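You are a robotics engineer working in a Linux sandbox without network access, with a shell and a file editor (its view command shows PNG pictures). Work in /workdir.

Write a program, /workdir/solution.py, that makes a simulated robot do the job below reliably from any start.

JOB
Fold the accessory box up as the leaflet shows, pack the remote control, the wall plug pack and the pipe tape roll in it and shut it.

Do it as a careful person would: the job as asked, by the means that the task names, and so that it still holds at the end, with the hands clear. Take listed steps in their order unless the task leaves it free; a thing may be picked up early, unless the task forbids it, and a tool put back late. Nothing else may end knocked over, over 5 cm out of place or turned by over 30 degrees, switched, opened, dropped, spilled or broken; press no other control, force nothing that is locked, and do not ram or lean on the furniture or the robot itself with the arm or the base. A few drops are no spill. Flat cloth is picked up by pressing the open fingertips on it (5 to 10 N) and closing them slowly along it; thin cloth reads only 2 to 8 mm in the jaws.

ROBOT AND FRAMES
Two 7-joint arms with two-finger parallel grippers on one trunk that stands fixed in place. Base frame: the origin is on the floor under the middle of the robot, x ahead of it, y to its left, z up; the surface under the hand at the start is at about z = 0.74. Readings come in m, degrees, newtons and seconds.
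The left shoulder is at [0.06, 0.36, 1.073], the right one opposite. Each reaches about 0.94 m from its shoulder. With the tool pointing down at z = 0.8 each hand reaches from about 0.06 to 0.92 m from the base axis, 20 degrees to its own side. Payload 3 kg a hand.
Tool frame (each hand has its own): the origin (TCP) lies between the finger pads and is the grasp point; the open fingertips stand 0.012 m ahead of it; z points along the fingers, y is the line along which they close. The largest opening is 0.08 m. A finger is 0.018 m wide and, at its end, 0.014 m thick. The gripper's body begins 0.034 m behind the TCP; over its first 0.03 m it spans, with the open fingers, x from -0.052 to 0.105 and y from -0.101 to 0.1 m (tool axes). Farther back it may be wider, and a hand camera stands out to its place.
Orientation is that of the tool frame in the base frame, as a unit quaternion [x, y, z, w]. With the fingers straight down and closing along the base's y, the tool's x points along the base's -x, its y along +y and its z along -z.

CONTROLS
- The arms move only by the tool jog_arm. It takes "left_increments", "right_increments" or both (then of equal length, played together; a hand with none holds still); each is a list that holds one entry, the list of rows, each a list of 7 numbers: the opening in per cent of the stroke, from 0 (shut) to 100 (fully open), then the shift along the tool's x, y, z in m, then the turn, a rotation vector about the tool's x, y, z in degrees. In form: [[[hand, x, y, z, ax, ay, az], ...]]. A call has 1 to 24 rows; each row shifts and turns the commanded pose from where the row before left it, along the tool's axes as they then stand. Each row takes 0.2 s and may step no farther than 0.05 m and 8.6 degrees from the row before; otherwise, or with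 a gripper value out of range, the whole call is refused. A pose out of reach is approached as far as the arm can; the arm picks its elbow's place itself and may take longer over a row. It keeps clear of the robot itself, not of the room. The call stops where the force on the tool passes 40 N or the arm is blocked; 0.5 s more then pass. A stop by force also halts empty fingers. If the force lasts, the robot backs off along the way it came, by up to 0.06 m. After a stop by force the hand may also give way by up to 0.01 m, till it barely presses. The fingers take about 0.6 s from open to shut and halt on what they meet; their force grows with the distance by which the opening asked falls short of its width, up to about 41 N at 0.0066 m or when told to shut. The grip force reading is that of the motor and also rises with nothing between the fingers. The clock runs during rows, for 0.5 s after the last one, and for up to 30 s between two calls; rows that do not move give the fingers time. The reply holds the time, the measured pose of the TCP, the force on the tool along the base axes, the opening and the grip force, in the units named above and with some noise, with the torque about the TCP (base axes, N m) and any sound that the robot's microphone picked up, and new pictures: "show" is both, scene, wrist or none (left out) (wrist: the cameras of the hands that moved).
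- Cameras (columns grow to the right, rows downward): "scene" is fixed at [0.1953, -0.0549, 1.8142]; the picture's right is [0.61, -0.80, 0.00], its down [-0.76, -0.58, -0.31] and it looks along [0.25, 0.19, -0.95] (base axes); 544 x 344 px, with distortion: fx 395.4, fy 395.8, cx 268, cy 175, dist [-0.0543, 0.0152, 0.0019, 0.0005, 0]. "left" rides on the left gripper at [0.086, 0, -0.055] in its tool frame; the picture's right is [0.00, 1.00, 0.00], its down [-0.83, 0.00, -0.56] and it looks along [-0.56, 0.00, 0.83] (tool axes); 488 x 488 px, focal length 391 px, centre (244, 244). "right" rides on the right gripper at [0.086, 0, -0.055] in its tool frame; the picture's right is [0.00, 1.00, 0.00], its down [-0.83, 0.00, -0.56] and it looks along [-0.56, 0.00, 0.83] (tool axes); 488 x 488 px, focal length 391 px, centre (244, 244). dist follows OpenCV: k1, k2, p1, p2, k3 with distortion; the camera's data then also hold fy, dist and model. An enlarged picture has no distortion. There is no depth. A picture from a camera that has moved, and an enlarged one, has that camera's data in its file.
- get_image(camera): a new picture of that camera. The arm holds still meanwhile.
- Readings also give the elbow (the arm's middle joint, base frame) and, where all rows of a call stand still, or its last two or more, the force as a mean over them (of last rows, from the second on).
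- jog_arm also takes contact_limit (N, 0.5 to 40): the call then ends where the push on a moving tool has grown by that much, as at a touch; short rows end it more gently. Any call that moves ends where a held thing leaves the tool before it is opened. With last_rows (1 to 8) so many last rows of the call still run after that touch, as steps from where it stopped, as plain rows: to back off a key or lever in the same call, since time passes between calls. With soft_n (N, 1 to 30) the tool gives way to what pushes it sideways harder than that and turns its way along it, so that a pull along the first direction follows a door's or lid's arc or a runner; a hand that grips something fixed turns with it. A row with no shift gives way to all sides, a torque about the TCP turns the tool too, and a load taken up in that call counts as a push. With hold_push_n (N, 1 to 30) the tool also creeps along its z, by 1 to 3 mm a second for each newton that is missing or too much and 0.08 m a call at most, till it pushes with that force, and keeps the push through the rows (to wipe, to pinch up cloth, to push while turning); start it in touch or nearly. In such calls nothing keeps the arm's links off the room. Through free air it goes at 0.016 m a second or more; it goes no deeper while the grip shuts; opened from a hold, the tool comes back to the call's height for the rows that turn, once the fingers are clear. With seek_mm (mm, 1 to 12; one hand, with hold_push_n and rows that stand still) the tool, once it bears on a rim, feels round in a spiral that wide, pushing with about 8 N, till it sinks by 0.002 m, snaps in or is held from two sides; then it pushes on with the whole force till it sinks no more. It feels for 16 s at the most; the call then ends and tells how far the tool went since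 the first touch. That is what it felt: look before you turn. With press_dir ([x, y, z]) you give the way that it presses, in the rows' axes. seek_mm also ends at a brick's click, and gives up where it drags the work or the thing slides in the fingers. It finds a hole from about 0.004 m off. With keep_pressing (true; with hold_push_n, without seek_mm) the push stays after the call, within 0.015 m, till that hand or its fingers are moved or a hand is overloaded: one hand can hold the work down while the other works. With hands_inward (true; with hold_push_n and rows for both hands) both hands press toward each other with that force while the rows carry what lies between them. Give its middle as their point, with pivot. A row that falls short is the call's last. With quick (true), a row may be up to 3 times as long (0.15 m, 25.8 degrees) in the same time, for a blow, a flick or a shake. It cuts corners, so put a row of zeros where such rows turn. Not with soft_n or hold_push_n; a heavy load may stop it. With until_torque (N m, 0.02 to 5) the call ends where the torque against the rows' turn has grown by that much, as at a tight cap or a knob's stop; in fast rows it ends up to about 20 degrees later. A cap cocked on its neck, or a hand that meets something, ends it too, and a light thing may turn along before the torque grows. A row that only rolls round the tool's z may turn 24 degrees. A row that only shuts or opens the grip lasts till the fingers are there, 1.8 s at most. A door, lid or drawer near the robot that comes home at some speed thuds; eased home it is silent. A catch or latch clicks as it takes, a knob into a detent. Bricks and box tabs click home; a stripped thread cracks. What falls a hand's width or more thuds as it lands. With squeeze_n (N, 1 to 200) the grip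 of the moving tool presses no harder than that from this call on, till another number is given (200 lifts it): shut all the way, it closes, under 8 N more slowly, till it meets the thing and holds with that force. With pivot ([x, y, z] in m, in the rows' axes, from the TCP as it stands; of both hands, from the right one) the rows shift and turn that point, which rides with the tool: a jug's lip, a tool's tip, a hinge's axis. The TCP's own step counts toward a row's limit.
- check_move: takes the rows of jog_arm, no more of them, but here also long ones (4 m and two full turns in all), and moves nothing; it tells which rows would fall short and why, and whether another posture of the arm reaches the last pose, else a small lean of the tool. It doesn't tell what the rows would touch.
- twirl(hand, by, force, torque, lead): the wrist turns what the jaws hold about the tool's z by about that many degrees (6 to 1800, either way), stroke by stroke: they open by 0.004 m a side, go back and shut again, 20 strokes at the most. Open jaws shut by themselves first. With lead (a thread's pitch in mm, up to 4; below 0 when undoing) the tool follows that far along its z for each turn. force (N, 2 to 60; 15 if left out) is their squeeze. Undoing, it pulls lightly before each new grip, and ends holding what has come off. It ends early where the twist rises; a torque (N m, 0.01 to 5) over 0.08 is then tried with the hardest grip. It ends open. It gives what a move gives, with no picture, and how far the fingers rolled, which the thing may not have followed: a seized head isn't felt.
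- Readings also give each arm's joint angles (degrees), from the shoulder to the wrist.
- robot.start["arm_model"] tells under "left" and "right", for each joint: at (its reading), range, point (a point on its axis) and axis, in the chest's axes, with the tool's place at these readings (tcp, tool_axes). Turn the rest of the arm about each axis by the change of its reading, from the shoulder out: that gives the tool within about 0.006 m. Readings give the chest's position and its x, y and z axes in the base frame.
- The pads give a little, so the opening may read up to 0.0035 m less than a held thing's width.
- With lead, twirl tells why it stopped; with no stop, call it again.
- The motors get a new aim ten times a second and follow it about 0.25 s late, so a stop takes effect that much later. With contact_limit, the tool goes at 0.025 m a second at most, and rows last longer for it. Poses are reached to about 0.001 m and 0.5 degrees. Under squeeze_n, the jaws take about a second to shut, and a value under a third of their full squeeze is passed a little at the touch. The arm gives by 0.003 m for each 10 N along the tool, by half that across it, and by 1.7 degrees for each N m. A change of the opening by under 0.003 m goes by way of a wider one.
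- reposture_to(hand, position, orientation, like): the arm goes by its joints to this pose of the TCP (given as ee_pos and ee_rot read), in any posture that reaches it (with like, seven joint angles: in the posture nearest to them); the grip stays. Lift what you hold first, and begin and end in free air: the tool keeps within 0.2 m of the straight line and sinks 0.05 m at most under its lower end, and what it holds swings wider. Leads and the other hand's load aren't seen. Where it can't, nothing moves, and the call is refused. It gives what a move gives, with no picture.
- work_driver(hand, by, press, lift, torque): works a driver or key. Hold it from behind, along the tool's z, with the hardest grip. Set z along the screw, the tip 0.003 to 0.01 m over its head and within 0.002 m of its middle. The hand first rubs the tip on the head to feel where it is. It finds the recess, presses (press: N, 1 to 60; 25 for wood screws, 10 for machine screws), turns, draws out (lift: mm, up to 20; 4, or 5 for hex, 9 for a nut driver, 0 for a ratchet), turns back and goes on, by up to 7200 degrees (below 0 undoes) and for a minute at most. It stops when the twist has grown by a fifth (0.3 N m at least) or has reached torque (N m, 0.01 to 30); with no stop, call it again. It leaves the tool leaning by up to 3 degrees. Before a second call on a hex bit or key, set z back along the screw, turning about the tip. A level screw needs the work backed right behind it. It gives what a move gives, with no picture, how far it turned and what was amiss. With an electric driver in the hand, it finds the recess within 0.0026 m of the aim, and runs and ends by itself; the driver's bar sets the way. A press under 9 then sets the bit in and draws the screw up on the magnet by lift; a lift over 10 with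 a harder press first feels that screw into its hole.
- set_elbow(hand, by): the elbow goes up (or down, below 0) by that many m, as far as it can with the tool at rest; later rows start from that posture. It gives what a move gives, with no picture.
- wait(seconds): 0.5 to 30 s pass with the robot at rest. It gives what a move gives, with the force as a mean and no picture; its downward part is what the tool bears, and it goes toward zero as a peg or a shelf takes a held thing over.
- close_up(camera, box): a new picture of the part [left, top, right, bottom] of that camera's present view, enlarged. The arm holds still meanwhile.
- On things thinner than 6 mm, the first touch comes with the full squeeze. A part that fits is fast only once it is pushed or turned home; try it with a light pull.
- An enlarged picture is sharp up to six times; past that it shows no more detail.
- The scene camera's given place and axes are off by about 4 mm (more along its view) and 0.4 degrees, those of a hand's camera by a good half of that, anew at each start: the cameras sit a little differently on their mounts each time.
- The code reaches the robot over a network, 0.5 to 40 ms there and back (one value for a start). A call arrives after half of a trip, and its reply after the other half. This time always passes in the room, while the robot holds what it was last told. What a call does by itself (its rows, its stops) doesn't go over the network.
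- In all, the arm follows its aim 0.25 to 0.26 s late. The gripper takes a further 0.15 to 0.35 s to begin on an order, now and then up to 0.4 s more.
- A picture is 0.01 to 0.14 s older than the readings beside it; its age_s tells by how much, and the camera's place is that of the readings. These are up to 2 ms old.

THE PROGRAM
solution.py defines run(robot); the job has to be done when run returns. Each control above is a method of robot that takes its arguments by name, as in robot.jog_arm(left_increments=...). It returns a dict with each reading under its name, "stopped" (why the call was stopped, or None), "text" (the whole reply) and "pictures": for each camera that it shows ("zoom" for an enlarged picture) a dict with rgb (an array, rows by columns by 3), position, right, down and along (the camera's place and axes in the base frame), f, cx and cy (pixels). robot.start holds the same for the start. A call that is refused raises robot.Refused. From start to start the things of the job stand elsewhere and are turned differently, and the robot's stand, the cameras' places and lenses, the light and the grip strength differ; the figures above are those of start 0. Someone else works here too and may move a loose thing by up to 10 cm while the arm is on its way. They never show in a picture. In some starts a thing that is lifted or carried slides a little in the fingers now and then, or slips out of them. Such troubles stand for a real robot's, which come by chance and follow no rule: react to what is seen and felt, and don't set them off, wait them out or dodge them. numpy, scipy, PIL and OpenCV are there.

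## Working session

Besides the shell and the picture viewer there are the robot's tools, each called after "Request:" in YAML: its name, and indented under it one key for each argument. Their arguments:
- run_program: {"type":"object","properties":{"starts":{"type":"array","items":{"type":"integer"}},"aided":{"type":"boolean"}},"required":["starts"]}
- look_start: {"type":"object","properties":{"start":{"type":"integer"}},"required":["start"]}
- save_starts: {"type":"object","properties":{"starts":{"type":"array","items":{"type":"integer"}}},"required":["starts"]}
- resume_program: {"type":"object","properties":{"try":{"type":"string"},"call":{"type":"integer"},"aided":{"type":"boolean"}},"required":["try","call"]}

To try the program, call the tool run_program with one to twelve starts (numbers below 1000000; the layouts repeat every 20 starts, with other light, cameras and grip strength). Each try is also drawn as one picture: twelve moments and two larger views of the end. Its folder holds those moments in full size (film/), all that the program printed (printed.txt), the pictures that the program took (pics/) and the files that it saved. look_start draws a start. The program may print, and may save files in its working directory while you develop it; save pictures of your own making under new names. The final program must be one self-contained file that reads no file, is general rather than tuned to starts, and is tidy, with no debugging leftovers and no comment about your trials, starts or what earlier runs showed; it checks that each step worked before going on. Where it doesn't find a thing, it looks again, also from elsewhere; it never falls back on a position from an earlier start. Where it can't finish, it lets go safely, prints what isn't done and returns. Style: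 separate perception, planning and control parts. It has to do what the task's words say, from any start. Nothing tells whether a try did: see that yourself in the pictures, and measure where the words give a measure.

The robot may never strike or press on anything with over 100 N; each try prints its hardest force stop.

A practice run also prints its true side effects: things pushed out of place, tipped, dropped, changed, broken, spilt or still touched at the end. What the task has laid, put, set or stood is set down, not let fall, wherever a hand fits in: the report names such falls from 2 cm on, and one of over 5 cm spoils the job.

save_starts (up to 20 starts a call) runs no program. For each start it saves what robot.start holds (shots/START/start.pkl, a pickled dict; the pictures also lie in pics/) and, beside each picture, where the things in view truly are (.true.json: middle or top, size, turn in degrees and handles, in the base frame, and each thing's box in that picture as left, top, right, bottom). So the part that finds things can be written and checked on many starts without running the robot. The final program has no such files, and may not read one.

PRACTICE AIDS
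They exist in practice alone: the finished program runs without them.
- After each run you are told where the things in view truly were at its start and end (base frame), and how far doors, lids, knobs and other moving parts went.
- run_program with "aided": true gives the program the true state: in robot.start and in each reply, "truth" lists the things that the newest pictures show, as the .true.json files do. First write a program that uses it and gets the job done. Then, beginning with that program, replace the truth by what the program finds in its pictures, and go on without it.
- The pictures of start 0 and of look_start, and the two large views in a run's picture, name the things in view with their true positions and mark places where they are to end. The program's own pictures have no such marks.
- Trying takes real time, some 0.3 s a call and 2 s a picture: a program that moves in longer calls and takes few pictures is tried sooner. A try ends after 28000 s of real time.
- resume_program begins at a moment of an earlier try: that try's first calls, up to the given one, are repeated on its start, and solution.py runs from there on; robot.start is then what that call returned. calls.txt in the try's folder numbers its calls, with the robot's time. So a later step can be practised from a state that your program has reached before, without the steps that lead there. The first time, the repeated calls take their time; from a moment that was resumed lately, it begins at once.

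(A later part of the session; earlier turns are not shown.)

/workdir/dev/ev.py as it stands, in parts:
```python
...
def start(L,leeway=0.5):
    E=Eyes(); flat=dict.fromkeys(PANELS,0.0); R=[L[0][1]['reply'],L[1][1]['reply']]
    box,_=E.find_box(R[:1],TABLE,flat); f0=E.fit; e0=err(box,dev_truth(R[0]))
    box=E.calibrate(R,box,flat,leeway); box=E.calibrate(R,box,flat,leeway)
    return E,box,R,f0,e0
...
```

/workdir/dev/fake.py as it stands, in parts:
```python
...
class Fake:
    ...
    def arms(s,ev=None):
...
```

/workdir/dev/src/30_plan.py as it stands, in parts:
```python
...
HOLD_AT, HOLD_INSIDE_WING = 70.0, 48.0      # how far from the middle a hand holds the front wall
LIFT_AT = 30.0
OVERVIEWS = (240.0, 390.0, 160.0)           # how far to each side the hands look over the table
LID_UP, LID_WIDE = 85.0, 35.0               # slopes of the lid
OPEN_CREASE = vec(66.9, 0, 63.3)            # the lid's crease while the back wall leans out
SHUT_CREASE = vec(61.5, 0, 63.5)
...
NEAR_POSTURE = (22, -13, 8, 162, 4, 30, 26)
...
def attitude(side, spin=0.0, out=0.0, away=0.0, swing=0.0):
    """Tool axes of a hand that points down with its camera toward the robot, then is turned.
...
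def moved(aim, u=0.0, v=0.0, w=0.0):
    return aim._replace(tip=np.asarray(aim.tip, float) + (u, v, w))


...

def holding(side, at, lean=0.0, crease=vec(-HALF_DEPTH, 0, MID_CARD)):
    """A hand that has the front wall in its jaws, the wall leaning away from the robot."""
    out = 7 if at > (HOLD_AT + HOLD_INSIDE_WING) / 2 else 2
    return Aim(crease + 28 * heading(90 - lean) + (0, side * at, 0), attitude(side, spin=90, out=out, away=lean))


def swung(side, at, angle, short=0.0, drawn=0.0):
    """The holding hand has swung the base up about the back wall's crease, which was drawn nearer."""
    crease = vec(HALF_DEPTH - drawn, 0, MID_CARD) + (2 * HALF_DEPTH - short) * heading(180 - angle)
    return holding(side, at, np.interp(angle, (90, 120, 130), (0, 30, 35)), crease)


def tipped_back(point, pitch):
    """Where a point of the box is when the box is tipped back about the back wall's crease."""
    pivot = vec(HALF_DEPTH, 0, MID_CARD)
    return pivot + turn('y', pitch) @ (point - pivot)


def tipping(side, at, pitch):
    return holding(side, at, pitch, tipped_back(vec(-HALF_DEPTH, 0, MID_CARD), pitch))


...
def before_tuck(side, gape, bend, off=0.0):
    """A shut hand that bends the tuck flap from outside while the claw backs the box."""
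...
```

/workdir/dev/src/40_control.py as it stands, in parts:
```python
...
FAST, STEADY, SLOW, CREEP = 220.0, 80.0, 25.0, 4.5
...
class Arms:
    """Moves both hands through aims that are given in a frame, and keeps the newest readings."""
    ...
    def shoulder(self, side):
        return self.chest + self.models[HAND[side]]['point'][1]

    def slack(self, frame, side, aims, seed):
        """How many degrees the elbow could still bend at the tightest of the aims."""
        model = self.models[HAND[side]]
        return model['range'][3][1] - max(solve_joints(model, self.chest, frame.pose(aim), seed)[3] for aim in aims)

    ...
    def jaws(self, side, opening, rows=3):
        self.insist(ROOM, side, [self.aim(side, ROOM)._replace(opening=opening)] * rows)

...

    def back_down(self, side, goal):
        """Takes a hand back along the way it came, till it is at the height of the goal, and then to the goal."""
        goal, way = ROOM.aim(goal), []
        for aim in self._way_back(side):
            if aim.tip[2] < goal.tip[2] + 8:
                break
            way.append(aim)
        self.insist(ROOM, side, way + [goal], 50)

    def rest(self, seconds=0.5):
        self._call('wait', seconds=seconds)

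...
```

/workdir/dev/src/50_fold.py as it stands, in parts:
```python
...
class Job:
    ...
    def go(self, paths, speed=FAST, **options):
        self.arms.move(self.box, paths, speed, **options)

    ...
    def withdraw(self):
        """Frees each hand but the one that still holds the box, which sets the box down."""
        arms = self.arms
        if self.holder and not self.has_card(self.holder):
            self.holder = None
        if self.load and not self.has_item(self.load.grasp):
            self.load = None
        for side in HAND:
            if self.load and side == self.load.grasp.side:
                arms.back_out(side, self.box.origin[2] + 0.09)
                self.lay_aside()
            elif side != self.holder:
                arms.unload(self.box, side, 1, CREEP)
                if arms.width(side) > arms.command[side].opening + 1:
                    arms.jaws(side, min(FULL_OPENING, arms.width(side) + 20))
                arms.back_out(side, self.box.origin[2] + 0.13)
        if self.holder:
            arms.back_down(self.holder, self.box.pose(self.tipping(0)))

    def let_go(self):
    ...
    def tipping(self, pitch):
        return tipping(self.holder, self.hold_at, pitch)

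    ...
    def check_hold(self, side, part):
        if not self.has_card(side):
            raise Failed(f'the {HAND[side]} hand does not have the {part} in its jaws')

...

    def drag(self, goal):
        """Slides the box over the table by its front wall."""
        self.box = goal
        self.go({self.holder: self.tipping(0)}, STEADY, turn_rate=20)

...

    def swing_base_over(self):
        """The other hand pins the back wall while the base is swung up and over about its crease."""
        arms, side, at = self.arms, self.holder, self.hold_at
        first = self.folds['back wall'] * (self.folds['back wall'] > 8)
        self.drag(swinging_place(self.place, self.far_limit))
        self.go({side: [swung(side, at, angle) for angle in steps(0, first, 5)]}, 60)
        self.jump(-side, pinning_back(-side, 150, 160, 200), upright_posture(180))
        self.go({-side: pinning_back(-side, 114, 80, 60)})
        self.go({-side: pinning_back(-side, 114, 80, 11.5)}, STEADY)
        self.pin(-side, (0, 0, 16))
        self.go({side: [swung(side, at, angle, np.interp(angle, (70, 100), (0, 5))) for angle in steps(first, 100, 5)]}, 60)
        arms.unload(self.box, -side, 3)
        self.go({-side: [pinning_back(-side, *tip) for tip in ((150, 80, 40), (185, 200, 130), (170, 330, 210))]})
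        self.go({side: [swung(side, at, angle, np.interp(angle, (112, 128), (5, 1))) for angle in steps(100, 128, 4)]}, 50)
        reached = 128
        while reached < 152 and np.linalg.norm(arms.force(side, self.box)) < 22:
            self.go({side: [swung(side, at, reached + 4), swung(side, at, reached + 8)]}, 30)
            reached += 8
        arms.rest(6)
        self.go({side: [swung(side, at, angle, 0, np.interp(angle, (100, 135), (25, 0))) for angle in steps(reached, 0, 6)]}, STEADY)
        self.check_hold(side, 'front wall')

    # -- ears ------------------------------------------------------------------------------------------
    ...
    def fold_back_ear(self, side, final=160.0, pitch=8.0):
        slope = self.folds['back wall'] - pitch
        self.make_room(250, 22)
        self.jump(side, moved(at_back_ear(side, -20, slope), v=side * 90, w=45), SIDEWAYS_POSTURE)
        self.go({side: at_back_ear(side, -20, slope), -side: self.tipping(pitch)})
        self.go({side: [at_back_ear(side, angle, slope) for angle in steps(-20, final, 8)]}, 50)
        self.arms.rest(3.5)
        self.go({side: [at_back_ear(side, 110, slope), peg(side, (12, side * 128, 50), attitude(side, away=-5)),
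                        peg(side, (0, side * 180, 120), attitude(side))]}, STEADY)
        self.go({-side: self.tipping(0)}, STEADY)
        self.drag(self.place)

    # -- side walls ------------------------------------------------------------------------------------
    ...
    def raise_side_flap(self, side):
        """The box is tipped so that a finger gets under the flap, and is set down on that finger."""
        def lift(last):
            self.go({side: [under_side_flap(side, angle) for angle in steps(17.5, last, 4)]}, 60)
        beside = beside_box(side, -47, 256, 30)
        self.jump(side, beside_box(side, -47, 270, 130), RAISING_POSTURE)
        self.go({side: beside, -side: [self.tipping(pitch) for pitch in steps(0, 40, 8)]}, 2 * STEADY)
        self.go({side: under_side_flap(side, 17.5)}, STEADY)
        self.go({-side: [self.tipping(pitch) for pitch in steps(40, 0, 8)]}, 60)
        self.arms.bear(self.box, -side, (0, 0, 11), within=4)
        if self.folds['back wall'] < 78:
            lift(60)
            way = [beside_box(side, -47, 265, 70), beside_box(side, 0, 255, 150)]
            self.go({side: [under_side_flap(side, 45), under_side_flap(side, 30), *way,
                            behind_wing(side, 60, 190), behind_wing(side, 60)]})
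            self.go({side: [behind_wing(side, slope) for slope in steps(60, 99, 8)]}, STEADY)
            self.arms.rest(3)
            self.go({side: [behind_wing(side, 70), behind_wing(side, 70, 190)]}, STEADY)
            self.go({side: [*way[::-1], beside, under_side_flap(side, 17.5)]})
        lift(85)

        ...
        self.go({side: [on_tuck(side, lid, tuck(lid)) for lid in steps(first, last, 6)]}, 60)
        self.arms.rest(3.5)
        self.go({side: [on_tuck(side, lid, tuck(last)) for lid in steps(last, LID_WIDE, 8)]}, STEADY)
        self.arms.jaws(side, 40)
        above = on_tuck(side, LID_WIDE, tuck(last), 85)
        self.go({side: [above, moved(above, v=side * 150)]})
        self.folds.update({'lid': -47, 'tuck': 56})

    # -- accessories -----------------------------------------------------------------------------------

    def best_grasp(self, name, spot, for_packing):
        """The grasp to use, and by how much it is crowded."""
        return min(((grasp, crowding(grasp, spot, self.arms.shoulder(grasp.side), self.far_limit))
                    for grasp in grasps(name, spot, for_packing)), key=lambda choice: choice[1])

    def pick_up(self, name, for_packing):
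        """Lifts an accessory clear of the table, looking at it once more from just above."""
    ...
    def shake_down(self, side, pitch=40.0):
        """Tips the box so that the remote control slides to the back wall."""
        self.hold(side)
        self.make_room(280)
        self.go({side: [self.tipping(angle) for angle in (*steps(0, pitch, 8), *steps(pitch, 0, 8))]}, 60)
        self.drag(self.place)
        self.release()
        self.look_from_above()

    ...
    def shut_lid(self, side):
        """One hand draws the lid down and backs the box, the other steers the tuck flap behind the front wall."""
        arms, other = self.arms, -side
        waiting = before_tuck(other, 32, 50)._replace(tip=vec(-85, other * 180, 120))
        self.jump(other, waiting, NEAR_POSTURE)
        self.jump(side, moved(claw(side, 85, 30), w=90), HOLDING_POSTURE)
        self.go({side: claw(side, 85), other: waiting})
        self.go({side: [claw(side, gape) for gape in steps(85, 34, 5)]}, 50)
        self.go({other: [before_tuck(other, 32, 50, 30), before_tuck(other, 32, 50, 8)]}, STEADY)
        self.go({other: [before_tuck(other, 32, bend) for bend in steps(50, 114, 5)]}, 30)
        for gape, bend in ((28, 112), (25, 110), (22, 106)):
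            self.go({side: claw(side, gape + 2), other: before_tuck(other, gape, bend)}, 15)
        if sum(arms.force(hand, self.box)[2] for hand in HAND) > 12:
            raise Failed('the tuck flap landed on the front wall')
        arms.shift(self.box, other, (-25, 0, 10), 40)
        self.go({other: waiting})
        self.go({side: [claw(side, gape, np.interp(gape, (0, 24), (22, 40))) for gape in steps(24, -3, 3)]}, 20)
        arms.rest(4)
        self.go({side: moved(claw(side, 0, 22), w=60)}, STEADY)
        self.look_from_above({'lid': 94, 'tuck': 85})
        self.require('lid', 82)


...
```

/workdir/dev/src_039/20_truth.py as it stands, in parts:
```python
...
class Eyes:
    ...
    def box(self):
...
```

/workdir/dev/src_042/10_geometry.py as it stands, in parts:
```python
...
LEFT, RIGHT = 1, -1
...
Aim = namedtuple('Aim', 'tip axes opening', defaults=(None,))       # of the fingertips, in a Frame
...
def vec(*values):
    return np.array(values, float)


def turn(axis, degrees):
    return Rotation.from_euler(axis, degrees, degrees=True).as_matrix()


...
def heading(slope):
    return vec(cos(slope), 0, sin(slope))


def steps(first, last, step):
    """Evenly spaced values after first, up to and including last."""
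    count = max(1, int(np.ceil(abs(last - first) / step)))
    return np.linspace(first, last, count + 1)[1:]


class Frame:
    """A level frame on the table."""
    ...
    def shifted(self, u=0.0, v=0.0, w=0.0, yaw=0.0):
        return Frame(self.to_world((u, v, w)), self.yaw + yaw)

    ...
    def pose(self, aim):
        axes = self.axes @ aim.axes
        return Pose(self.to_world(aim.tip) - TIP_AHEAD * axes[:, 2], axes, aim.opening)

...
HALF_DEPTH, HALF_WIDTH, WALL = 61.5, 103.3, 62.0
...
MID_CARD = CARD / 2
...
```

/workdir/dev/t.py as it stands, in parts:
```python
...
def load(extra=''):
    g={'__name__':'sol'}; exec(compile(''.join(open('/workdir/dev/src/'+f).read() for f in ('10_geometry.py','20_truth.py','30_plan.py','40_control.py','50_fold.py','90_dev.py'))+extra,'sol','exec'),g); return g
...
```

```bash
cd /workdir; cat dev/lg.sh; grep -n "STOPPED\|FAIL" runs/043_start*/log.txt | cut -c1-330
```

```text
#!/bin/bash
# lg.sh run_start first last [width]
awk -v a=$2 -v b=$3 '($1+0>=a && $1+0<=b) || ($1=="!!!" && $3+0>=a && $3+0<=b)' /workdir/runs/$1/log.txt | sed 's/ q[-0-9,]*//g; s/<[a-z_]*:[0-9]*//; s/STOPPED stopped in row/STOP/; s/the force on the tool //' | cut -c1-${4:-170}
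runs/043_start20/log.txt:23: 19  54.6 lay_aside:9<raise_front_wall:5 wpp[489,-401,751]y64t1 | r [76.9,-477.2,15.8] F[0,1,-1] o44.2 q-9,22,2,148,-5,11,-65 STOPPED stopped in row 8 (right hand): the force on the tool changed by as much as was asked; the 
runs/043_start20/log.txt:46: 40  89.7 feel_table:3<raise_front_wall:12 box[1,-1,2]y-0 | r [-85.4,-29.5,4.1] F[0,-1,0] o0.0 q40,28,14,139,-18,16,68 STOPPED stopped in row 8 (right hand): the force on the tool changed by as much as was asked; the 
runs/043_start20/log.txt:175:163 364.6 roll_inner_wall:7<fold_side_wall:4 box[1,-2,2]y-1 bw=85 lbe=90 lfe=90 liw=55 low=89 lwt=94 | l [1.0,89.2,31.2] F[0,0,-1] o29.7 q31,23,4,141,15,13,20 | r [-61.1,-70.8,29.5] F[0,-2,2] o2.4 q12,22,22,149,-17,7,-40 STOPPED stopped in row 7 (left hand): the held thing left the tool; the commande
runs/043_start25/log.txt:31: 26  71.9 feel_table:3<raise_front_wall:12  | r [-84.9,-29.5,3.7] F[0,-1,0] o0.0 q33,24,9,147,-12,11,54 STOPPED stopped in row 8 (right hand): the force on the tool changed by as much as was asked; the 
runs/043_start25/log.txt:94: 86 196.7 swing_base_over:19<fold_back_wall:3 box[-24,1,2]y0 bw=68 fw=89 | r [-86.4,-68.8,31.9] F[0,0,1] o2.5 q25,18,17,156,-2,2,-47 STOPPED stopped in row 9 (right hand): the force on the tool passed its limit at 40 N (the reading
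runs/043_start25/log.txt:95:!!! FAIL 86 ['swing_base_over', 'go'] stopped in row 9 (right hand): the force on the tool passed its limit at 40 N (the readings are from
runs/043_start25/log.txt:102: 93 225.5 withdraw:17 box[1,0,2]y0 bw=67 fw=89 | r [-62.1,-69.9,31.3] F[-1,2,1] o2.5 q21,19,18,153,-4,4,-48 STOPPED stopped in row 20 (right hand): the force on the tool passed its limit at 40 N (the readin
runs/043_start25/log.txt:178:165 408.6 roll_inner_wall:8<fold_side_wall:4 box[1,1,2]y0 bw=85 lbe=89 lfe=89 liw=66 low=88 lwt=86 lw=1 | l [0.5,93.4,28.4] F[0,-1,1] o36.0 q39,24,-4,139,8,17,28 | r [-61.3,-69.0,29.6] F[-1,2,1] o2.5 q13,22,21,149,-18,7,-40 STOPPED stopped in row 2 (left hand): the held thing left the tool; the comma
runs/043_start26/log.txt:17: 13  50.4 feel_table:3<raise_front_wall:12 box[1,0,3]y-0 | r [-84.8,-30.2,4.1] F[0,0,1] o0.1 q35,23,9,150,-16,10,52 STOPPED stopped in row 7 (right hand): the force on the tool changed by as much as was asked; the 
runs/043_start28/log.txt:32: 27  70.0 feel_table:3<raise_front_wall:12 box[1,0,3]y-0 | r [-84.9,-29.5,5.4] F[0,-1,0] o0.1 q36,23,8,149,-12,10,41 STOPPED stopped in row 7 (right hand): the force on the tool changed by as much as was asked; the 
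runs/043_start32/log.txt:36: 30  99.6 lay_aside:9<raise_front_wall:5 wpp[569,-481,751]y147 | r [4.6,-607.3,11.3] F[-1,-1,0] o44.5 q-16,30,2,131,-3,19,22 STOPPED stopped in row 11 (right hand): the force on the tool changed by as much as was asked; the
runs/043_start32/log.txt:45: 38 115.4 feel_table:3<raise_front_wall:12 box[2,1,1]y-0 | r [-85.2,-30.1,2.8] F[-1,0,1] o0.3 q44,25,13,145,-20,13,53 STOPPED stopped in row 9 (right hand): the force on the tool changed by as much as was asked; the 
runs/043_start32/log.txt:313:286 638.1 lay_aside:9<put_in_box:4 wpp[571,-480,751]y147 | r [126.3,-479.6,11.6] F[0,-1,0] o44.1 q-9,30,-4,130,5,20,16 STOPPED stopped in row 11 (right hand): the force on the tool changed by as much as was asked; the
runs/043_start33/log.txt:25: 21  60.9 lay_aside:9<raise_front_wall:5 wpp[669,-439,751]y158 | r [277.7,-327.1,11.1] F[0,0,0] o44.2 q-8,40,1,110,-2,30,16 STOPPED stopped in row 11 (right hand): the force on the tool changed by as much as was asked; the
runs/043_start33/log.txt:35: 30  75.9 feel_table:3<raise_front_wall:12 box[1,0,3]y-0 | l [-84.9,29.1,4.5] F[-1,0,0] o0.0 q32,31,11,132,-14,20,39 STOPPED stopped in row 7 (left hand): the force on the tool changed by as much as was asked; the c
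runs/043_start33/log.txt:97: 89 197.0 swing_base_over:19<fold_back_wall:3 box[-26,-1,2]y0 fw=88 | l [-88.2,69.9,31.7] F[0,0,2] o2.4 q21,19,18,153,-5,4,-48 STOPPED stopped in row 9 (left hand): the force on the tool passed its limit at 40 N (the readings
runs/043_start33/log.txt:98:!!! FAIL 89 ['swing_base_over', 'go'] stopped in row 9 (left hand): the force on the tool passed its limit at 40 N (the readings are from 
runs/043_start33/log.txt:103: 94 210.5 withdraw:17 box[115,-1,61]y-180t106 bw=106 fw=18 low=0 | l [148.5,70.2,144.0] F[0,0,4] o2.6 q5,45,23,81,4,84,-64 | r [171.2,-329.3,209.6] F[1,0,0] o0.0 q-9,23,9,102,9,76,-182 STOPPED stopped in row 2 (left hand): the force on the tool passed its limit at 40 N (the readings
runs/043_start33/log.txt:106: 97 213.7 withdraw:17 box[118,-1,61]y-180t107 fw=16 | l [150.8,70.4,144.2] F[1,-1,6] o2.6 q5,44,23,82,4,82,-64 | r [171.7,-329.2,210.2] F[0,0,0] o0.0 q-9,23,9,102,9,76,-182 STOPPED stopped in row 5 (left hand): the force on the tool passed its limit at 40 N (the readings
runs/043_start33/log.txt:109:100 218.7 withdraw:17 box[119,-1,61]y-180t105 bw=105 fw=17 lbe=1 | l [150.2,70.0,144.9] F[1,-3,6] o2.6 q5,44,23,83,4,82,-64 STOPPED stopped in row 14 (left hand): the force on the tool passed its limit at 40 N (the reading
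runs/043_start33/log.txt:112:103 222.8 withdraw:17 box[112,-2,63]y-180t98 bw=98 fw=25 | l [135.1,69.3,147.9] F[0,-1,5] o2.6 q4,41,23,87,5,80,-64 | r [171.7,-329.9,211.3] F[0,0,0] o0.0 q-9,23,9,102,9,76,-182 STOPPED stopped in row 10 (left hand): the force on the tool passed its limit at 41 N (the reading
runs/043_start33/log.txt:115:106 226.2 withdraw:17 box[122,-2,59]y-180t116 bw=114 fw=8 | l [164.3,69.4,138.5] F[0,0,0] o2.6 q6,48,22,76,4,86,-64 | r [172.1,-330.4,212.5] F[0,1,0] o0.0 q-9,23,9,101,9,76,-182 STOPPED stopped in row 5 (left hand): the force on the tool passed its limit at 41 N (the readings
runs/043_start34/log.txt:22: 18  54.7 lay_aside:9<raise_front_wall:5 rc[650,399,749]y-15 | l [203.6,408.9,8.7] F[0,1,0] o43.5 q-8,38,4,116,-6,27,-105 STOPPED stopped in row 11 (left hand): the force on the tool changed by as much as was asked; the 
runs/043_start34/log.txt:33: 28  74.1 feel_table:3<raise_front_wall:12 box[0,-1,2]y0 | r [-85.5,-30.0,4.0] F[1,0,-1] o0.1 q34,25,9,145,-11,12,53 STOPPED stopped in row 8 (right hand): the force on the tool changed by as much as was asked; the 
runs/043_start34/log.txt:47: 41  95.1 pry_front_wall:19<raise_front_wall:15 box[2,0,1]y1 fw=1 | l [48.4,-29.9,8.9] F[1,0,3] o13.7 q19,44,15,106,40,47,44 | r [-130.3,-31.6,3.8] F[-1,0,1] o0.1 q37,23,10,150,-12,10,57 STOPPED stopped in row 5 (left hand): the force on the tool passed its limit at 40 N (the readings
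runs/043_start34/log.txt:48:!!! FAIL 41 ['raise_front_wall', 'pry_front_wall'] stopped in row 5 (left hand): the force on the tool passed its limit at 40 N (the readings are from 
runs/043_start34/log.txt:318:292 663.4 close_on:10<pick_up:13 rc[651,398,749]y-15 | l [186.1,399.5,39.4] F[0,0,0] o0.1 q-6,33,2,117,-2,30,-107 STOPPED stopped in row 1 (left hand): the held thing left the tool; the commanded pose is now the 
runs/043_start35/log.txt:17: 13  48.9 feel_table:3<raise_front_wall:12 box[2,0,1]y-0 | l [-85.2,30.0,2.7] F[0,-1,0] o0.0 q41,31,14,132,-17,19,77 STOPPED stopped in row 9 (left hand): the force on the tool changed by as much as was asked; the c
runs/043_start35/log.txt:78: 71 172.0 swing_base_over:19<fold_back_wall:3 box[-24,0,2]y0 fw=89 | l [-85.6,70.4,31.6] F[-1,1,2] o2.6 q17,18,21,158,-28,1,-25 STOPPED stopped in row 9 (left hand): the force on the tool passed its limit at 40 N (the readings
runs/043_start35/log.txt:79:!!! FAIL 71 ['swing_base_over', 'go'] stopped in row 9 (left hand): the force on the tool passed its limit at 40 N (the readings are from 
runs/043_start35/log.txt:83: 75 185.4 withdraw:17 box[109,-1,63]y-180t98 bw=98 fw=23 lbe=1 | l [132.6,70.0,148.6] F[2,-2,5] o2.6 q-16,40,48,102,-8,73,-54 | r [169.5,-328.8,210.2] F[0,1,0] o0.2 q-10,15,10,114,10,72,-183 STOPPED stopped in row 24 (left hand): the force on the tool passed its limit at 40 N (the reading
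runs/043_start35/log.txt:86: 78 188.4 withdraw:17 box[112,-1,63]y-180t93 bw=93 fw=27 | l [131.1,70.4,149.6] F[0,1,7] o2.6 q-17,40,48,103,-8,72,-54 | r [167.9,-328.2,212.3] F[0,0,-1] o0.2 q-10,14,10,114,10,72,-183 STOPPED stopped in row 3 (left hand): the force on the tool passed its limit at 43 N (the readings
runs/043_start35/log.txt:89: 81 191.3 withdraw:17 box[117,-1,63]y-180t93 fw=29 | l [136.2,70.3,149.0] F[1,2,9] o2.6 q-16,41,47,101,-8,74,-54 STOPPED stopped in row 4 (left hand): the force on the tool passed its limit at 45 N (the readings
runs/043_start37/log.txt:23: 19  57.6 lay_aside:9<raise_front_wall:5 rc[489,400,749]y178 | l [194.7,456.3,8.9] F[1,0,-1] o43.7 q9,25,-8,141,-63,30,-31 STOPPED stopped in row 11 (left hand): the force on the tool changed by as much as was asked; the 
runs/043_start37/log.txt:38: 33  78.9 lay_aside:9<raise_front_wall:5 ptr[513,-400,753]y91 | r [-6.6,-318.2,15.1] F[0,-1,0] o51.6 q-6,23,1,144,-1,12,-5 STOPPED stopped in row 11 (right hand): the force on the tool changed by as much as was asked; the
runs/043_start37/log.txt:47: 41  94.5 feel_table:3<raise_front_wall:12  | l [-85.0,30.2,4.0] F[-1,0,0] o0.2 q40,33,15,129,-18,21,85 STOPPED stopped in row 8 (left hand): the force on the tool changed by as much as was asked; the c
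runs/043_start37/log.txt:174:162 363.6 roll_inner_wall:7<fold_side_wall:4 box[1,0,2]y0 bw=86 lbe=90 liw=51 lwt=98 l=8 | l [1.1,89.5,28.8] F[0,-2,0] o31.8 q34,23,1,140,14,14,21 | r [-61.8,-70.2,29.5] F[0,2,1] o2.6 q13,22,21,149,-17,7,-41 STOPPED stopped in row 7 (left hand): the held thing left the tool; the commanded pose is now
runs/043_start37/log.txt:317:291 610.2 lay_aside:9<put_in_box:4 wpp[652,-480,751]y11 | r [190.4,-479.4,10.4] F[0,-1,0] o44.4 q-10,44,0,100,-7,50,-16 STOPPED stopped in row 11 (right hand): the force on the tool changed by as much as was asked; the
runs/043_start38/log.txt:22: 18  55.3 lay_aside:9<raise_front_wall:5 wpp[572,-400,751]y-22 | r [153.5,-367.6,11.5] F[0,0,1] o44.2 q-7,29,2,133,-3,18,20 STOPPED stopped in row 11 (right hand): the force on the tool changed by as much as was asked; the
runs/043_start38/log.txt:36: 31  74.5 lay_aside:9<raise_front_wall:5 ptr[672,-480,753]y-123 | r [263.5,-433.9,15.3] F[0,0,0] o51.2 q-14,40,2,109,-3,31,-9 STOPPED stopped in row 11 (right hand): the force on the tool changed by as much as was asked; the
runs/043_start38/log.txt:45: 39  89.4 feel_table:3<raise_front_wall:12 box[2,0,1]y-0 | l [-85.0,29.9,2.7] F[1,0,0] o0.1 q34,27,9,140,-12,16,46 STOPPED stopped in row 10 (left hand): the force on the tool changed by as much as was asked; the 
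runs/043_start38/log.txt:375:339 700.4 shut_lid:15 box[1,-1,1]y6 fw=84 l=70 ptr[-20,39,15]y-120 rc[39,4,12]y-177 t=93 wpp[-16,-31,14]y-87 | l [34.0,33.5,66.3] F[0,-3,2] o80.3 q6,44,25,99,10,72,-65 | r [-85.1,-143.8,114.0] F[-1,0,1] o0.3 q-68,4,90,168,-40,-7,62 STOPPED stopped in row 5 (right hand): the arm was blocked (arm near 
runs/043_start38/log.txt:376:!!! FAIL 339 ['shut_lid', 'go'] stopped in row 5 (right hand): the arm was blocked (arm near the robot's body); the commanded pose i
runs/043_start38/log.txt:380:343 706.5 withdraw:15  | l [97.8,36.8,149.4] F[1,0,0] o79.8 q6,42,25,86,8,83,-63 | r [-84.6,-153.0,114.9] F[0,1,0] o0.3 q-75,4,94,168,-46,-7,65 STOPPED stopped in row 4 (right hand): the arm was blocked (arm near the robot's body); the comman
```

```bash
cd /workdir; grep -n "swing_base_over" runs/043_start33/log.txt | cut -c1-300 | head -40; echo; grep -n "swing_base_over" runs/043_start26/log.txt | cut -c1-300 | tail -8
```

```text
78: 70 153.9 drag:3<swing_base_over:4 box[0,0,2]y0 | l [-61.5,70.5,31.0] F[0,0,0] o3.0 q20,21,17,149,-5,7,-50
79: 71 154.6 swing_base_over:5<fold_back_wall:3 box[0,0,1]y0
80: 72 157.4 swing_base_over:6<fold_back_wall:3  | r [150.4,-159.7,200.2] F[0,0,-1] o80.0 q2,24,14,103,12,70,-168
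81: 73 158.7 swing_base_over:7<fold_back_wall:3 box[0,0,2]y0 | r [110.8,-83.3,59.7] F[0,0,1] o0.0 q10,36,15,108,13,51,-164
82: 74 159.7 swing_base_over:7<fold_back_wall:3 box[0,0,1]y0
83: 75 161.1 swing_base_over:8<fold_back_wall:3 box[0,0,2]y0 | r [114.0,-79.8,14.0] F[0,0,0] o0.0 q10,42,15,106,12,47,-165
84: 76 162.6 pin:2<swing_base_over:9 box[0,0,1]y0 | r [113.8,-80.3,8.6] F[-1,0,1] o0.0 q10,43,15,106,12,47,-165
85: 77 164.3 pin:3<swing_base_over:9 box[0,0,2]y0 fw=89 | r [114.2,-80.4,6.5] F[-5,-2,12] o0.0 q10,43,15,105,12,47,-165
86: 78 165.8 pin:3<swing_base_over:9  | r [114.2,-80.4,6.2] F[-1,0,13] o0.0 q10,43,15,106,12,46,-165
87: 79 167.1 pin:3<swing_base_over:9  | r [114.2,-80.4,6.1] F[-2,0,15] o0.0 q10,43,15,106,12,46,-165
88: 80 172.1 swing_base_over:10<fold_back_wall:3 box[73,0,63]y-180t97 bw=97 fw=4 l=1 rbe=1 row=1 rw=1 | l [88.5,70.4,152.5] F[-1,4,12] o2.4 q5,21,24,118,4,48,-65 | r [115.2,-80.9,6.3] F[2,1,13] o0.0 q10,43,15,106,12,46,-165
89: 81 173.2 swing_base_over:11<fold_back_wall:3 box[73,0,62]y-180t97 l=0 row=0 | l [88.8,70.3,152.4] F[0,3,12] o2.4 q5,21,24,118,4,48,-65 | r [113.9,-80.5,8.4] F[0,0,2] o0.0 q10,43,15,106,12,47,-165
90: 82 175.7 swing_base_over:12<fold_back_wall:3 box[74,0,62]y-180t97 bw=98 | l [88.8,70.2,152.4] F[0,3,11] o2.4 q5,21,24,118,4,48,-65 | r [171.2,-329.9,210.1] F[0,1,0] o0.0 q-9,23,9,102,9,76,-182
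91: 83 178.6 swing_base_over:13<fold_back_wall:3 box[98,-1,52]y-180t126 bw=126 fw=-1 | l [151.9,69.5,125.3] F[2,1,5] o2.4 q6,48,21,79,5,84,-65 | r [171.4,-329.7,209.8] F[0,-1,0] o0.0 q-9,23,9,102,9,76,-182
92: 84 179.9 swing_base_over:16<fold_back_wall:3 box[105,-1,45]y-180t135 bw=135 fw=-10 | l [165.9,69.1,112.5] F[2,0,5] o2.4 q7,52,21,73,4,87,-65
93: 85 181.3 swing_base_over:16<fold_back_wall:3 box[112,-1,44]y-180t144 bw=138 fw=-18 lbe=-1 low=-2 l=6 | l [179.4,69.2,103.5] F[4,1,13] o2.4 q8,56,20,67,4,88,-65
94: 86 182.6 swing_base_over:16<fold_back_wall:3 box[111,-2,45]y-180t161 bw=140 fw=-35 lbe=-3 low=-3 l=21 | l [186.7,68.8,88.8] F[4,1,9] o2.4 q8,59,20,64,3,89,-65
95: 87 189.1 swing_base_over:18<fold_back_wall:3 lbe=-4 low=-2 | l [186.7,68.8,88.6] F[3,0,9] o2.4 q8,59,20,64,3,89,-65
96: 88 194.4 swing_base_over:19<fold_back_wall:3 box[-1,-1,51]y0t52 bw=67 fw=37 lbe=0 low=0 l=7 | l [-38.2,69.8,128.8] F[0,0,2] o2.4 q9,5,29,148,8,23,-60
97: 89 197.0 swing_base_over:19<fold_back_wall:3 box[-26,-1,2]y0 fw=88 | l [-88.2,69.9,31.7] F[0,0,2] o2.4 q21,19,18,153,-5,4,-48 STOPPED stopped in row 9 (left hand): the force on the tool passed its limit at 40 N (the readings
98:!!! FAIL 89 ['swing_base_over', 'go'] stopped in row 9 (left hand): the force on the tool passed its limit at 40 N (the readings are from 

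70: 63 147.9 swing_base_over:12<fold_back_wall:3 box[73,-2,63]y-180t95 l=0 row=1 | l [171.9,329.8,209.4] F[0,0,0] o0.0 q-8,14,8,115,10,71,-184 | r [86.1,-70.2,151.9] F[-1,0,12] o2.7 q11,13,20,129,10,44,-66
71: 64 150.8 swing_base_over:13<fold_back_wall:3 box[100,-1,52]y-180t125 bw=125 fw=0 row=0 | r [152.7,-69.5,125.7] F[1,-1,6] o2.6 q9,38,18,95,10,77,-67
72: 65 152.1 swing_base_over:16<fold_back_wall:3 box[107,-1,47]y-180t133 bw=133 fw=-8 | r [166.6,-69.6,114.2] F[2,2,5] o2.6 q9,41,17,90,10,79,-67
73: 66 153.4 swing_base_over:16<fold_back_wall:3 box[113,-1,44]y-180t142 bw=138 fw=-16 l=4 rbe=-1 row=-3 | r [179.3,-69.7,104.1] F[4,-1,13] o2.6 q9,44,17,87,9,80,-67
74: 67 154.8 swing_base_over:16<fold_back_wall:3 box[112,-1,45]y-180t160 bw=140 fw=-34 l=20 rbe=-3 | r [187.3,-70.0,88.6] F[3,1,9] o2.6 q10,47,16,84,9,80,-68
75: 68 161.3 swing_base_over:18<fold_back_wall:3 l=21 rbe=-4 row=-2 | r [187.6,-70.0,88.2] F[4,-1,9] o2.6 q10,47,16,84,8,80,-68
76: 69 166.6 swing_base_over:19<fold_back_wall:3 box[-2,-1,51]y0t53 bw=67 fw=36 lbe=0 l=7 rbe=0 row=0 | r [-38.5,-70.6,129.4] F[-2,1,2] o2.6 q17,-2,27,156,16,22,-61
77: 70 168.9 swing_base_over:19<fold_back_wall:3 box[-25,-2,2]y0 fw=89 | r [-87.0,-71.3,30.9] F[0,0,1] o2.6 q28,16,18,160,6,-0,-50
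```

```bash
cd /workdir/dev; cp -r src src_043; python - <<'EOF'
import re
def sub(path, old, new):
    s = open(path).read()
    assert s.count(old) == 1, (path, old, s.count(old))
    open(path, 'w').write(s.replace(old, new))

P, C, F = 'src/30_plan.py', 'src/40_control.py', 'src/50_fold.py'
sub(P, "OPEN_CREASE = vec(66.9, 0, 63.3) ", "FRONT_CREASE, BACK_CREASE = vec(-HALF_DEPTH, 0, MID_CARD), vec(HALF_DEPTH, 0, MID_CARD)\nOPEN_CREASE = vec(66.9, 0, 63.3) ")
sub(P, "LIFT_AT = 30.0\n", "HOLD_HEIGHT = 28.0\nLIFT_AT = 30.0\n")
sub(P, "def holding(side, at, lean=0.0, crease=vec(-HALF_DEPTH, 0, MID_CARD)):", "def holding(side, at, lean=0.0, crease=FRONT_CREASE):")
sub(P, "return Aim(crease + 28 * heading(90 - lean) + (0, side * at, 0), attitude(side, spin=90, out=out, away=lean))",
       "tip = crease + HOLD_HEIGHT * heading(90 - lean) + (0, side * at, 0)\n    return Aim(tip, attitude(side, spin=90, out=out, away=lean))")
sub(P, "crease = vec(HALF_DEPTH - drawn, 0, MID_CARD) + (2 * HALF_DEPTH - short) * heading(180 - angle)",
       "crease = BACK_CREASE - (drawn, 0, 0) + (2 * HALF_DEPTH - short) * heading(180 - angle)")
sub(P, """    pivot = vec(HALF_DEPTH, 0, MID_CARD)
    return pivot + turn('y', pitch) @ (point - pivot)
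""", """    return BACK_CREASE + turn('y', pitch) @ (point - BACK_CREASE)
""")
sub(P, """    return holding(side, at, pitch, tipped_back(vec(-HALF_DEPTH, 0, MID_CARD), pitch))
""", """    return holding(side, at, pitch, tipped_back(FRONT_CREASE, pitch))


def lowering(side, at, aim):
    \"\"\"The way on which a holding hand sets the box down from the aim; the short last steps land it gently.\"\"\"
    lean = np.degrees(np.arctan2(-aim.axes[0, 2], -aim.axes[2, 2]))
    u, _, w = aim.tip - HOLD_HEIGHT * heading(90 - lean) - BACK_CREASE
    first = max(1.0, np.degrees(np.arctan2(w, -u)))
    low = min(first, 4.0)
    return [holding(side, at, lean * angle / first,
                    BACK_CREASE + np.interp(angle, (0, first), (2 * HALF_DEPTH, np.hypot(u, w))) * heading(180 - angle))
            for angle in (*steps(first, low, 6), *steps(low, 0, 1))]
""")
sub(P, """# -- accessories ---""", """def away_from_tuck(side):
    \"\"\"The way from the tuck flap to where that hand waits, clear of the lid and of its own shoulder.\"\"\"
    return [Aim((u, side * v, w), attitude(side, out=15), 0) for u, v, w in ((-95, 120, 110), (-50, 200, 140))]


# -- accessories ---""")

s = open(C).read()
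a, b = s.index("    def back_down("), s.index("    def rest(")
s = s[:a] + s[b:]
open(C, 'w').write(s.rstrip('\n') + '\n\n\n')

sub(F, "            arms.back_down(self.holder, self.box.pose(self.tipping(0)))\n", "            self.set_down()\n")
sub(F, """    def drag(self, goal):""", """    def set_down(self):
        self.go({self.holder: lowering(self.holder, self.hold_at, self.arms.aim(self.holder, self.box))}, 60)

    def renew_hold(self):
        \"\"\"Takes out what the front wall has slid in the jaws.\"\"\"
        self.arms.jaws(self.holder, 10)
        self.arms.jaws(self.holder, 0, rows=6)
        self.check_hold(self.holder, 'front wall')

    def drag(self, goal):""")
sub(F, """        self.go({side: [swung(side, at, angle, 0, np.interp(angle, (100, 135), (25, 0))) for angle in steps(reached, 0, 6)]}, STEADY)
        self.check_hold(side, 'front wall')
""", """        self.go({side: [swung(side, at, angle, 0, np.interp(angle, (100, 135), (drawn, 0)))
                        for angle in steps(reached, 20, 6)]}, STEADY)
        self.box = self.box.shifted(u=-drawn)
        self.set_down()
        self.renew_hold()
""")
sub(F, "def swing_base_over(self):", "def swing_base_over(self, drawn=25.0):")
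sub(F, """        self.go({-side: self.tipping(0)}, STEADY)
        self.drag(self.place)
""", """        self.set_down()
        self.drag(self.place)
""")
sub(F, "        self.go({-side: [self.tipping(pitch) for pitch in steps(40, 0, 8)]}, 60)\n", "        self.set_down()\n")
sub(F, "        self.go({side: [self.tipping(angle) for angle in (*steps(0, pitch, 8), *steps(pitch, 0, 8))]}, 60)\n",
       "        self.go({side: [self.tipping(angle) for angle in steps(0, pitch, 8)]}, 60)\n        self.set_down()\n")
sub(F, "        waiting = before_tuck(other, 32, 50)._replace(tip=vec(-85, other * 180, 120))\n", "        waiting = away_from_tuck(other)[-1]\n")
sub(F, "        self.go({other: waiting})\n", "        self.go({other: away_from_tuck(other)})\n")
EOF
./mk.sh stub; cat t.py; cd /workdir; python - <<'EOF'
import pickle, numpy as np
exec(open('/workdir/dev/src/10_geometry.py').read()); exec(open('/workdir/dev/src/30_plan.py').read()); exec(open('/workdir/dev/src/40_control.py').read())
st = pickle.load(open('/workdir/shots/18/start.pkl','rb'))
class R: start = st
A = Arms(R)
f = Frame((0.44,0,0.74))
for nm, aim in [('old', before_tuck(RIGHT,32,50)._replace(tip=vec(-85,-180,120))), ('new0', away_from_tuck(RIGHT)[0]), ('new1', away_from_tuck(RIGHT)[1]), ('work', moved(before_tuck(RIGHT,22,106),-25,0,10)), ('appr', before_tuck(RIGHT,32,50,30))]:
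    print(nm, np.round(aim.tip), round(A.slack(f, RIGHT, [aim], NEAR_POSTURE),1))
for a in (tipping(1,70,40), swung(1,70,140), tipping(1,70,0)):
    print([np.round(x.tip).astype(int).tolist() for x in lowering(1,70,a)])
EOF
```

```text
import sys,time,traceback,os; sys.path.insert(0,'/workdir/dev')
from fake import *
def load(extra=''):
    g={'__name__':'sol'}; exec(compile(''.join(open('/workdir/dev/src/'+f).read() for f in ('10_geometry.py','20_truth.py','30_plan.py','40_control.py','50_fold.py','90_dev.py'))+extra,'sol','exec'),g); return g
def go(r,fn):
    t=time.time()
    try: fn(r)
    except Exception as e: print('EXC',repr(e),[x.name for x in traceback.extract_tb(e.__traceback__)][-4:],traceback.extract_tb(e.__traceback__)[-1].lineno)
    pickle.dump((r.track,{h:np.radians(r.S[h+'_joint angles']) for h in H}),open('/tmp/track.pkl','wb'))
    r.report(); print('real',round(time.time()-t))
if __name__=='__main__':
    g=load(); r=Fake(int(sys.argv[1])); go(r,g['run']); r.film(n=16)
old [ -85. -180.  120.] 3.0
new0 [ -95 -120  110] 10.5
new1 [ -50 -200  140] 9.5
work [-84.  -1.  86.] 18.5
appr [-86.  -1. 148.] 16.7
[[-25, 70, 93], [-34, 70, 84], [-42, 70, 74], [-49, 70, 62], [-55, 70, 50], [-59, 70, 38], [-60, 70, 36], [-60, 70, 34], [-61, 70, 32], [-62, 70, 30]]
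[[163, 70, 113], [152, 70, 122], [141, 70, 130], [130, 70, 136], [117, 70, 142], [105, 70, 146], [92, 70, 149], [78, 70, 150], [65, 70, 150], [52, 70, 149], [39, 70, 147], [26, 70, 143], [14, 70, 138], [2, 70, 132], [-9, 70, 125], [-19, 70, 117], [-29, 70, 107], [-37, 70, 97], [-44, 70, 86], [-50, 70, 75], [-55, 70, 63], [-58, 70, 51], [-61, 70, 38], [-61, 70, 36], [-61, 70, 34], [-61, 70, 32], [-62, 70, 30]]
[[-61, 70, 32], [-62, 70, 30]]
```

```bash
cd /workdir; grep -h "SEEN" runs/04[23]_start*/log.txt | grep -E " l -?[0-9]+/-?[0-9?]+ t " | awk '{$1="";print}' | cut -c1-70 | sort -k5,5n | awk '{printf "%s |", $0; if (NR%2==0) print ""}' | head -40; awk 'length>120 {print FILENAME": "FNR": "length}' dev/src/[12345]*.py
```

```text
 SEEN fit 0.99 l -50/? t 52/55 err [-0.6, -0.5] 0.1 | SEEN fit 1.00 l -50/? t 54/56 err [-0.5, 1.2] 0.1 |
 SEEN fit 0.97 l -49/? t 53/55 err [-0.6, 1.1] 0.1 | SEEN fit 0.99 l -49/? t 55/55 err [-0.6, -0.5] 0.2 |
 SEEN fit 1.00 l -49/? t 52/56 err [-0.3, 0.7] -0.1 | SEEN fit 0.96 l -48/? t 53/56 err [0.4, -0.5] 0.4 |
 SEEN fit 0.98 l -48/? t 56/56 err [-0.0, -1.0] 0.2 | SEEN fit 0.99 l -48/? t 55/56 err [-0.5, 0.0] -0.3 |
 SEEN fit 1.00 l -48/? t 51/56 err [-0.0, -0.2] 0.2 | SEEN fit 1.00 l -48/? t 55/56 err [-1.0, -0.3] 0.4 |
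 SEEN fit 0.97 l -47/? t 53/56 err [0.0, 0.5] -0.2 | SEEN fit 0.97 l -47/? t 56/56 err [0.4, 0.6] -0.1 |
 SEEN fit 0.98 l -47/? t 53/55 err [-0.4, -1.1] -0.1 | SEEN fit 0.99 l -47/? t 55/56 err [-1.2, -0.1] 0.3 |
 SEEN fit 1.00 l -44/? t 53/56 err [0.5, 0.5] 0.1 | SEEN fit 0.88 l -12/-10 t 54/54 err [2.7, 0.3] -0.3 |
 SEEN fit 0.97 bw 0/? l -0/? t 0/? fw 1/? low -0/0 liw 0/-0 row 0/0 ri | SEEN fit 0.97 bw 0/? l -0/? t 1/? fw 0/? low -0/0 liw 0/-0 row -0/0 r |
 SEEN fit 0.98 bw 0/? l -1/? t 1/? fw 26/? low -0/0 liw 1/-0 row -0/0  | SEEN fit 0.99 l 17/16 t 56/56 err [-0.1, 0.7] -0.0 |
 SEEN fit 1.00 l 17/16 t 56/56 err [0.3, -0.2] -0.3 | SEEN fit 1.00 l 17/17 t 56/56 err [-0.0, 0.2] 0.0 |
 SEEN fit 1.00 l 17/17 t 56/56 err [0.1, 1.1] -0.0 | SEEN fit 1.00 l 17/18 t 56/56 err [0.7, -0.9] -0.1 |
 SEEN fit 0.98 l 18/16 t 56/57 err [0.9, 0.7] -0.3 | SEEN fit 0.98 l 18/17 t 57/56 err [0.8, 0.2] -0.2 |
 SEEN fit 0.99 l 18/16 t 55/56 err [1.7, -0.3] -0.2 | SEEN fit 0.99 l 18/17 t 56/56 err [1.8, -0.8] 0.0 |
 SEEN fit 0.99 l 18/17 t 57/56 err [1.0, -0.0] 0.1 | SEEN fit 0.99 l 18/17 t 57/57 err [0.1, 0.3] 0.1 |
 SEEN fit 0.96 l 19/18 t 56/56 err [1.7, 0.3] -0.0 | SEEN fit 0.99 l 19/17 t 55/56 err [1.7, -0.1] 0.0 |
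 SEEN fit 0.99 l 19/18 t 55/56 err [1.8, -0.5] -0.1 | SEEN fit 0.95 bw 67/67 l 9/8 t -1/? low -3/0 liw -1/-0 row -1/0 riw 1 |
 SEEN fit 0.93 bw 69/68 l 7/9 t 1/? low 0/0 liw -1/? row -3/0 riw -0/- | SEEN fit 0.94 bw 69/70 l 1/-0 t 6/? low -0/0 liw -3/? row 2/0 riw -2/ |
 SEEN fit 0.96 bw 69/67 l -2/-0 t -4/? low -0/0 liw 1/-0 row 0/0 riw - | SEEN fit 0.83 bw 84/84 l -2/-1 t 0/? err [0.7, 0.8] 0.0 |
 SEEN fit 1.00 bw 84/? l -48/? t 55/56 fw 90/? err [-0.1, 0.0] -0.1 | SEEN fit 1.00 bw 84/? l -48/? t 55/56 fw 90/? err [-0.9, 0.0] 0.1 |
 SEEN fit 0.99 bw 86/85 l 0/0 t -0/? err [0.7, 0.0] 0.0 | SEEN fit 1.00 bw 86/? l -20/-18 t 55/56 fw 89/? err [0.6, 0.3] -0.2 |
 SEEN fit 1.00 bw 87/? l 23/24 t 55/55 fw 85/? err [0.5, -0.7] -0.3 | SEEN fit 0.99 l 89/95 t 85/84 |
 SEEN fit 0.99 l 89/95 t 85/84 | SEEN fit 0.95 l 90/94 t 85/85 |
 SEEN fit 0.95 l 90/94 t 85/85 | SEEN fit 0.96 l 90/94 t 77/85 |
 SEEN fit 0.97 l 90/94 t 85/85 | SEEN fit 0.98 l 90/95 t 76/84 |
 SEEN fit 0.98 l 90/95 t 76/84 | SEEN fit 0.93 l 91/95 t 76/84 err [4.3, 0.5] 0.4 |
 SEEN fit 0.99 l 91/95 t 74/84 | SEEN fit 0.94 l 92/94 t 85/85 |
 SEEN fit 0.95 bw 92/91 l -10/-9 t 49/? err [1.5, -0.7] -0.4 | SEEN fit 0.96 bw 92/91 l -18/-18 t 100/45 fw 84/84 err [-0.7, 0.3] -0 |
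 SEEN fit 0.96 l 92/95 t 85/84 | SEEN fit 0.97 l 93/94 t 85/85 |
 SEEN fit 1.00 l 93/94 t 84/85 err [0.4, -0.5] -0.1 |dev/src/20_truth.py: 5: 123
dev/src/20_truth.py: 26: 130
dev/src/25_eyes.py: 20: 121
dev/src/25_eyes.py: 170: 125
dev/src/25_eyes.py: 182: 127
dev/src/25_eyes.py: 210: 124
dev/src/25_eyes.py: 216: 126
dev/src/25_eyes.py: 254: 123
dev/src/25_eyes.py: 279: 129
dev/src/25_eyes.py: 281: 122
dev/src/25_eyes.py: 290: 134
dev/src/25_eyes.py: 318: 121
dev/src/30_plan.py: 240: 124
dev/src/50_fold.py: 35: 124
dev/src/50_fold.py: 134: 129
dev/src/50_fold.py: 152: 122
dev/src/50_fold.py: 170: 123
dev/src/50_fold.py: 298: 128
dev/src/50_fold.py: 339: 124
dev/src/50_fold.py: 342: 123
dev/src/50_fold.py: 372: 134
dev/src/50_fold.py: 432: 124
```

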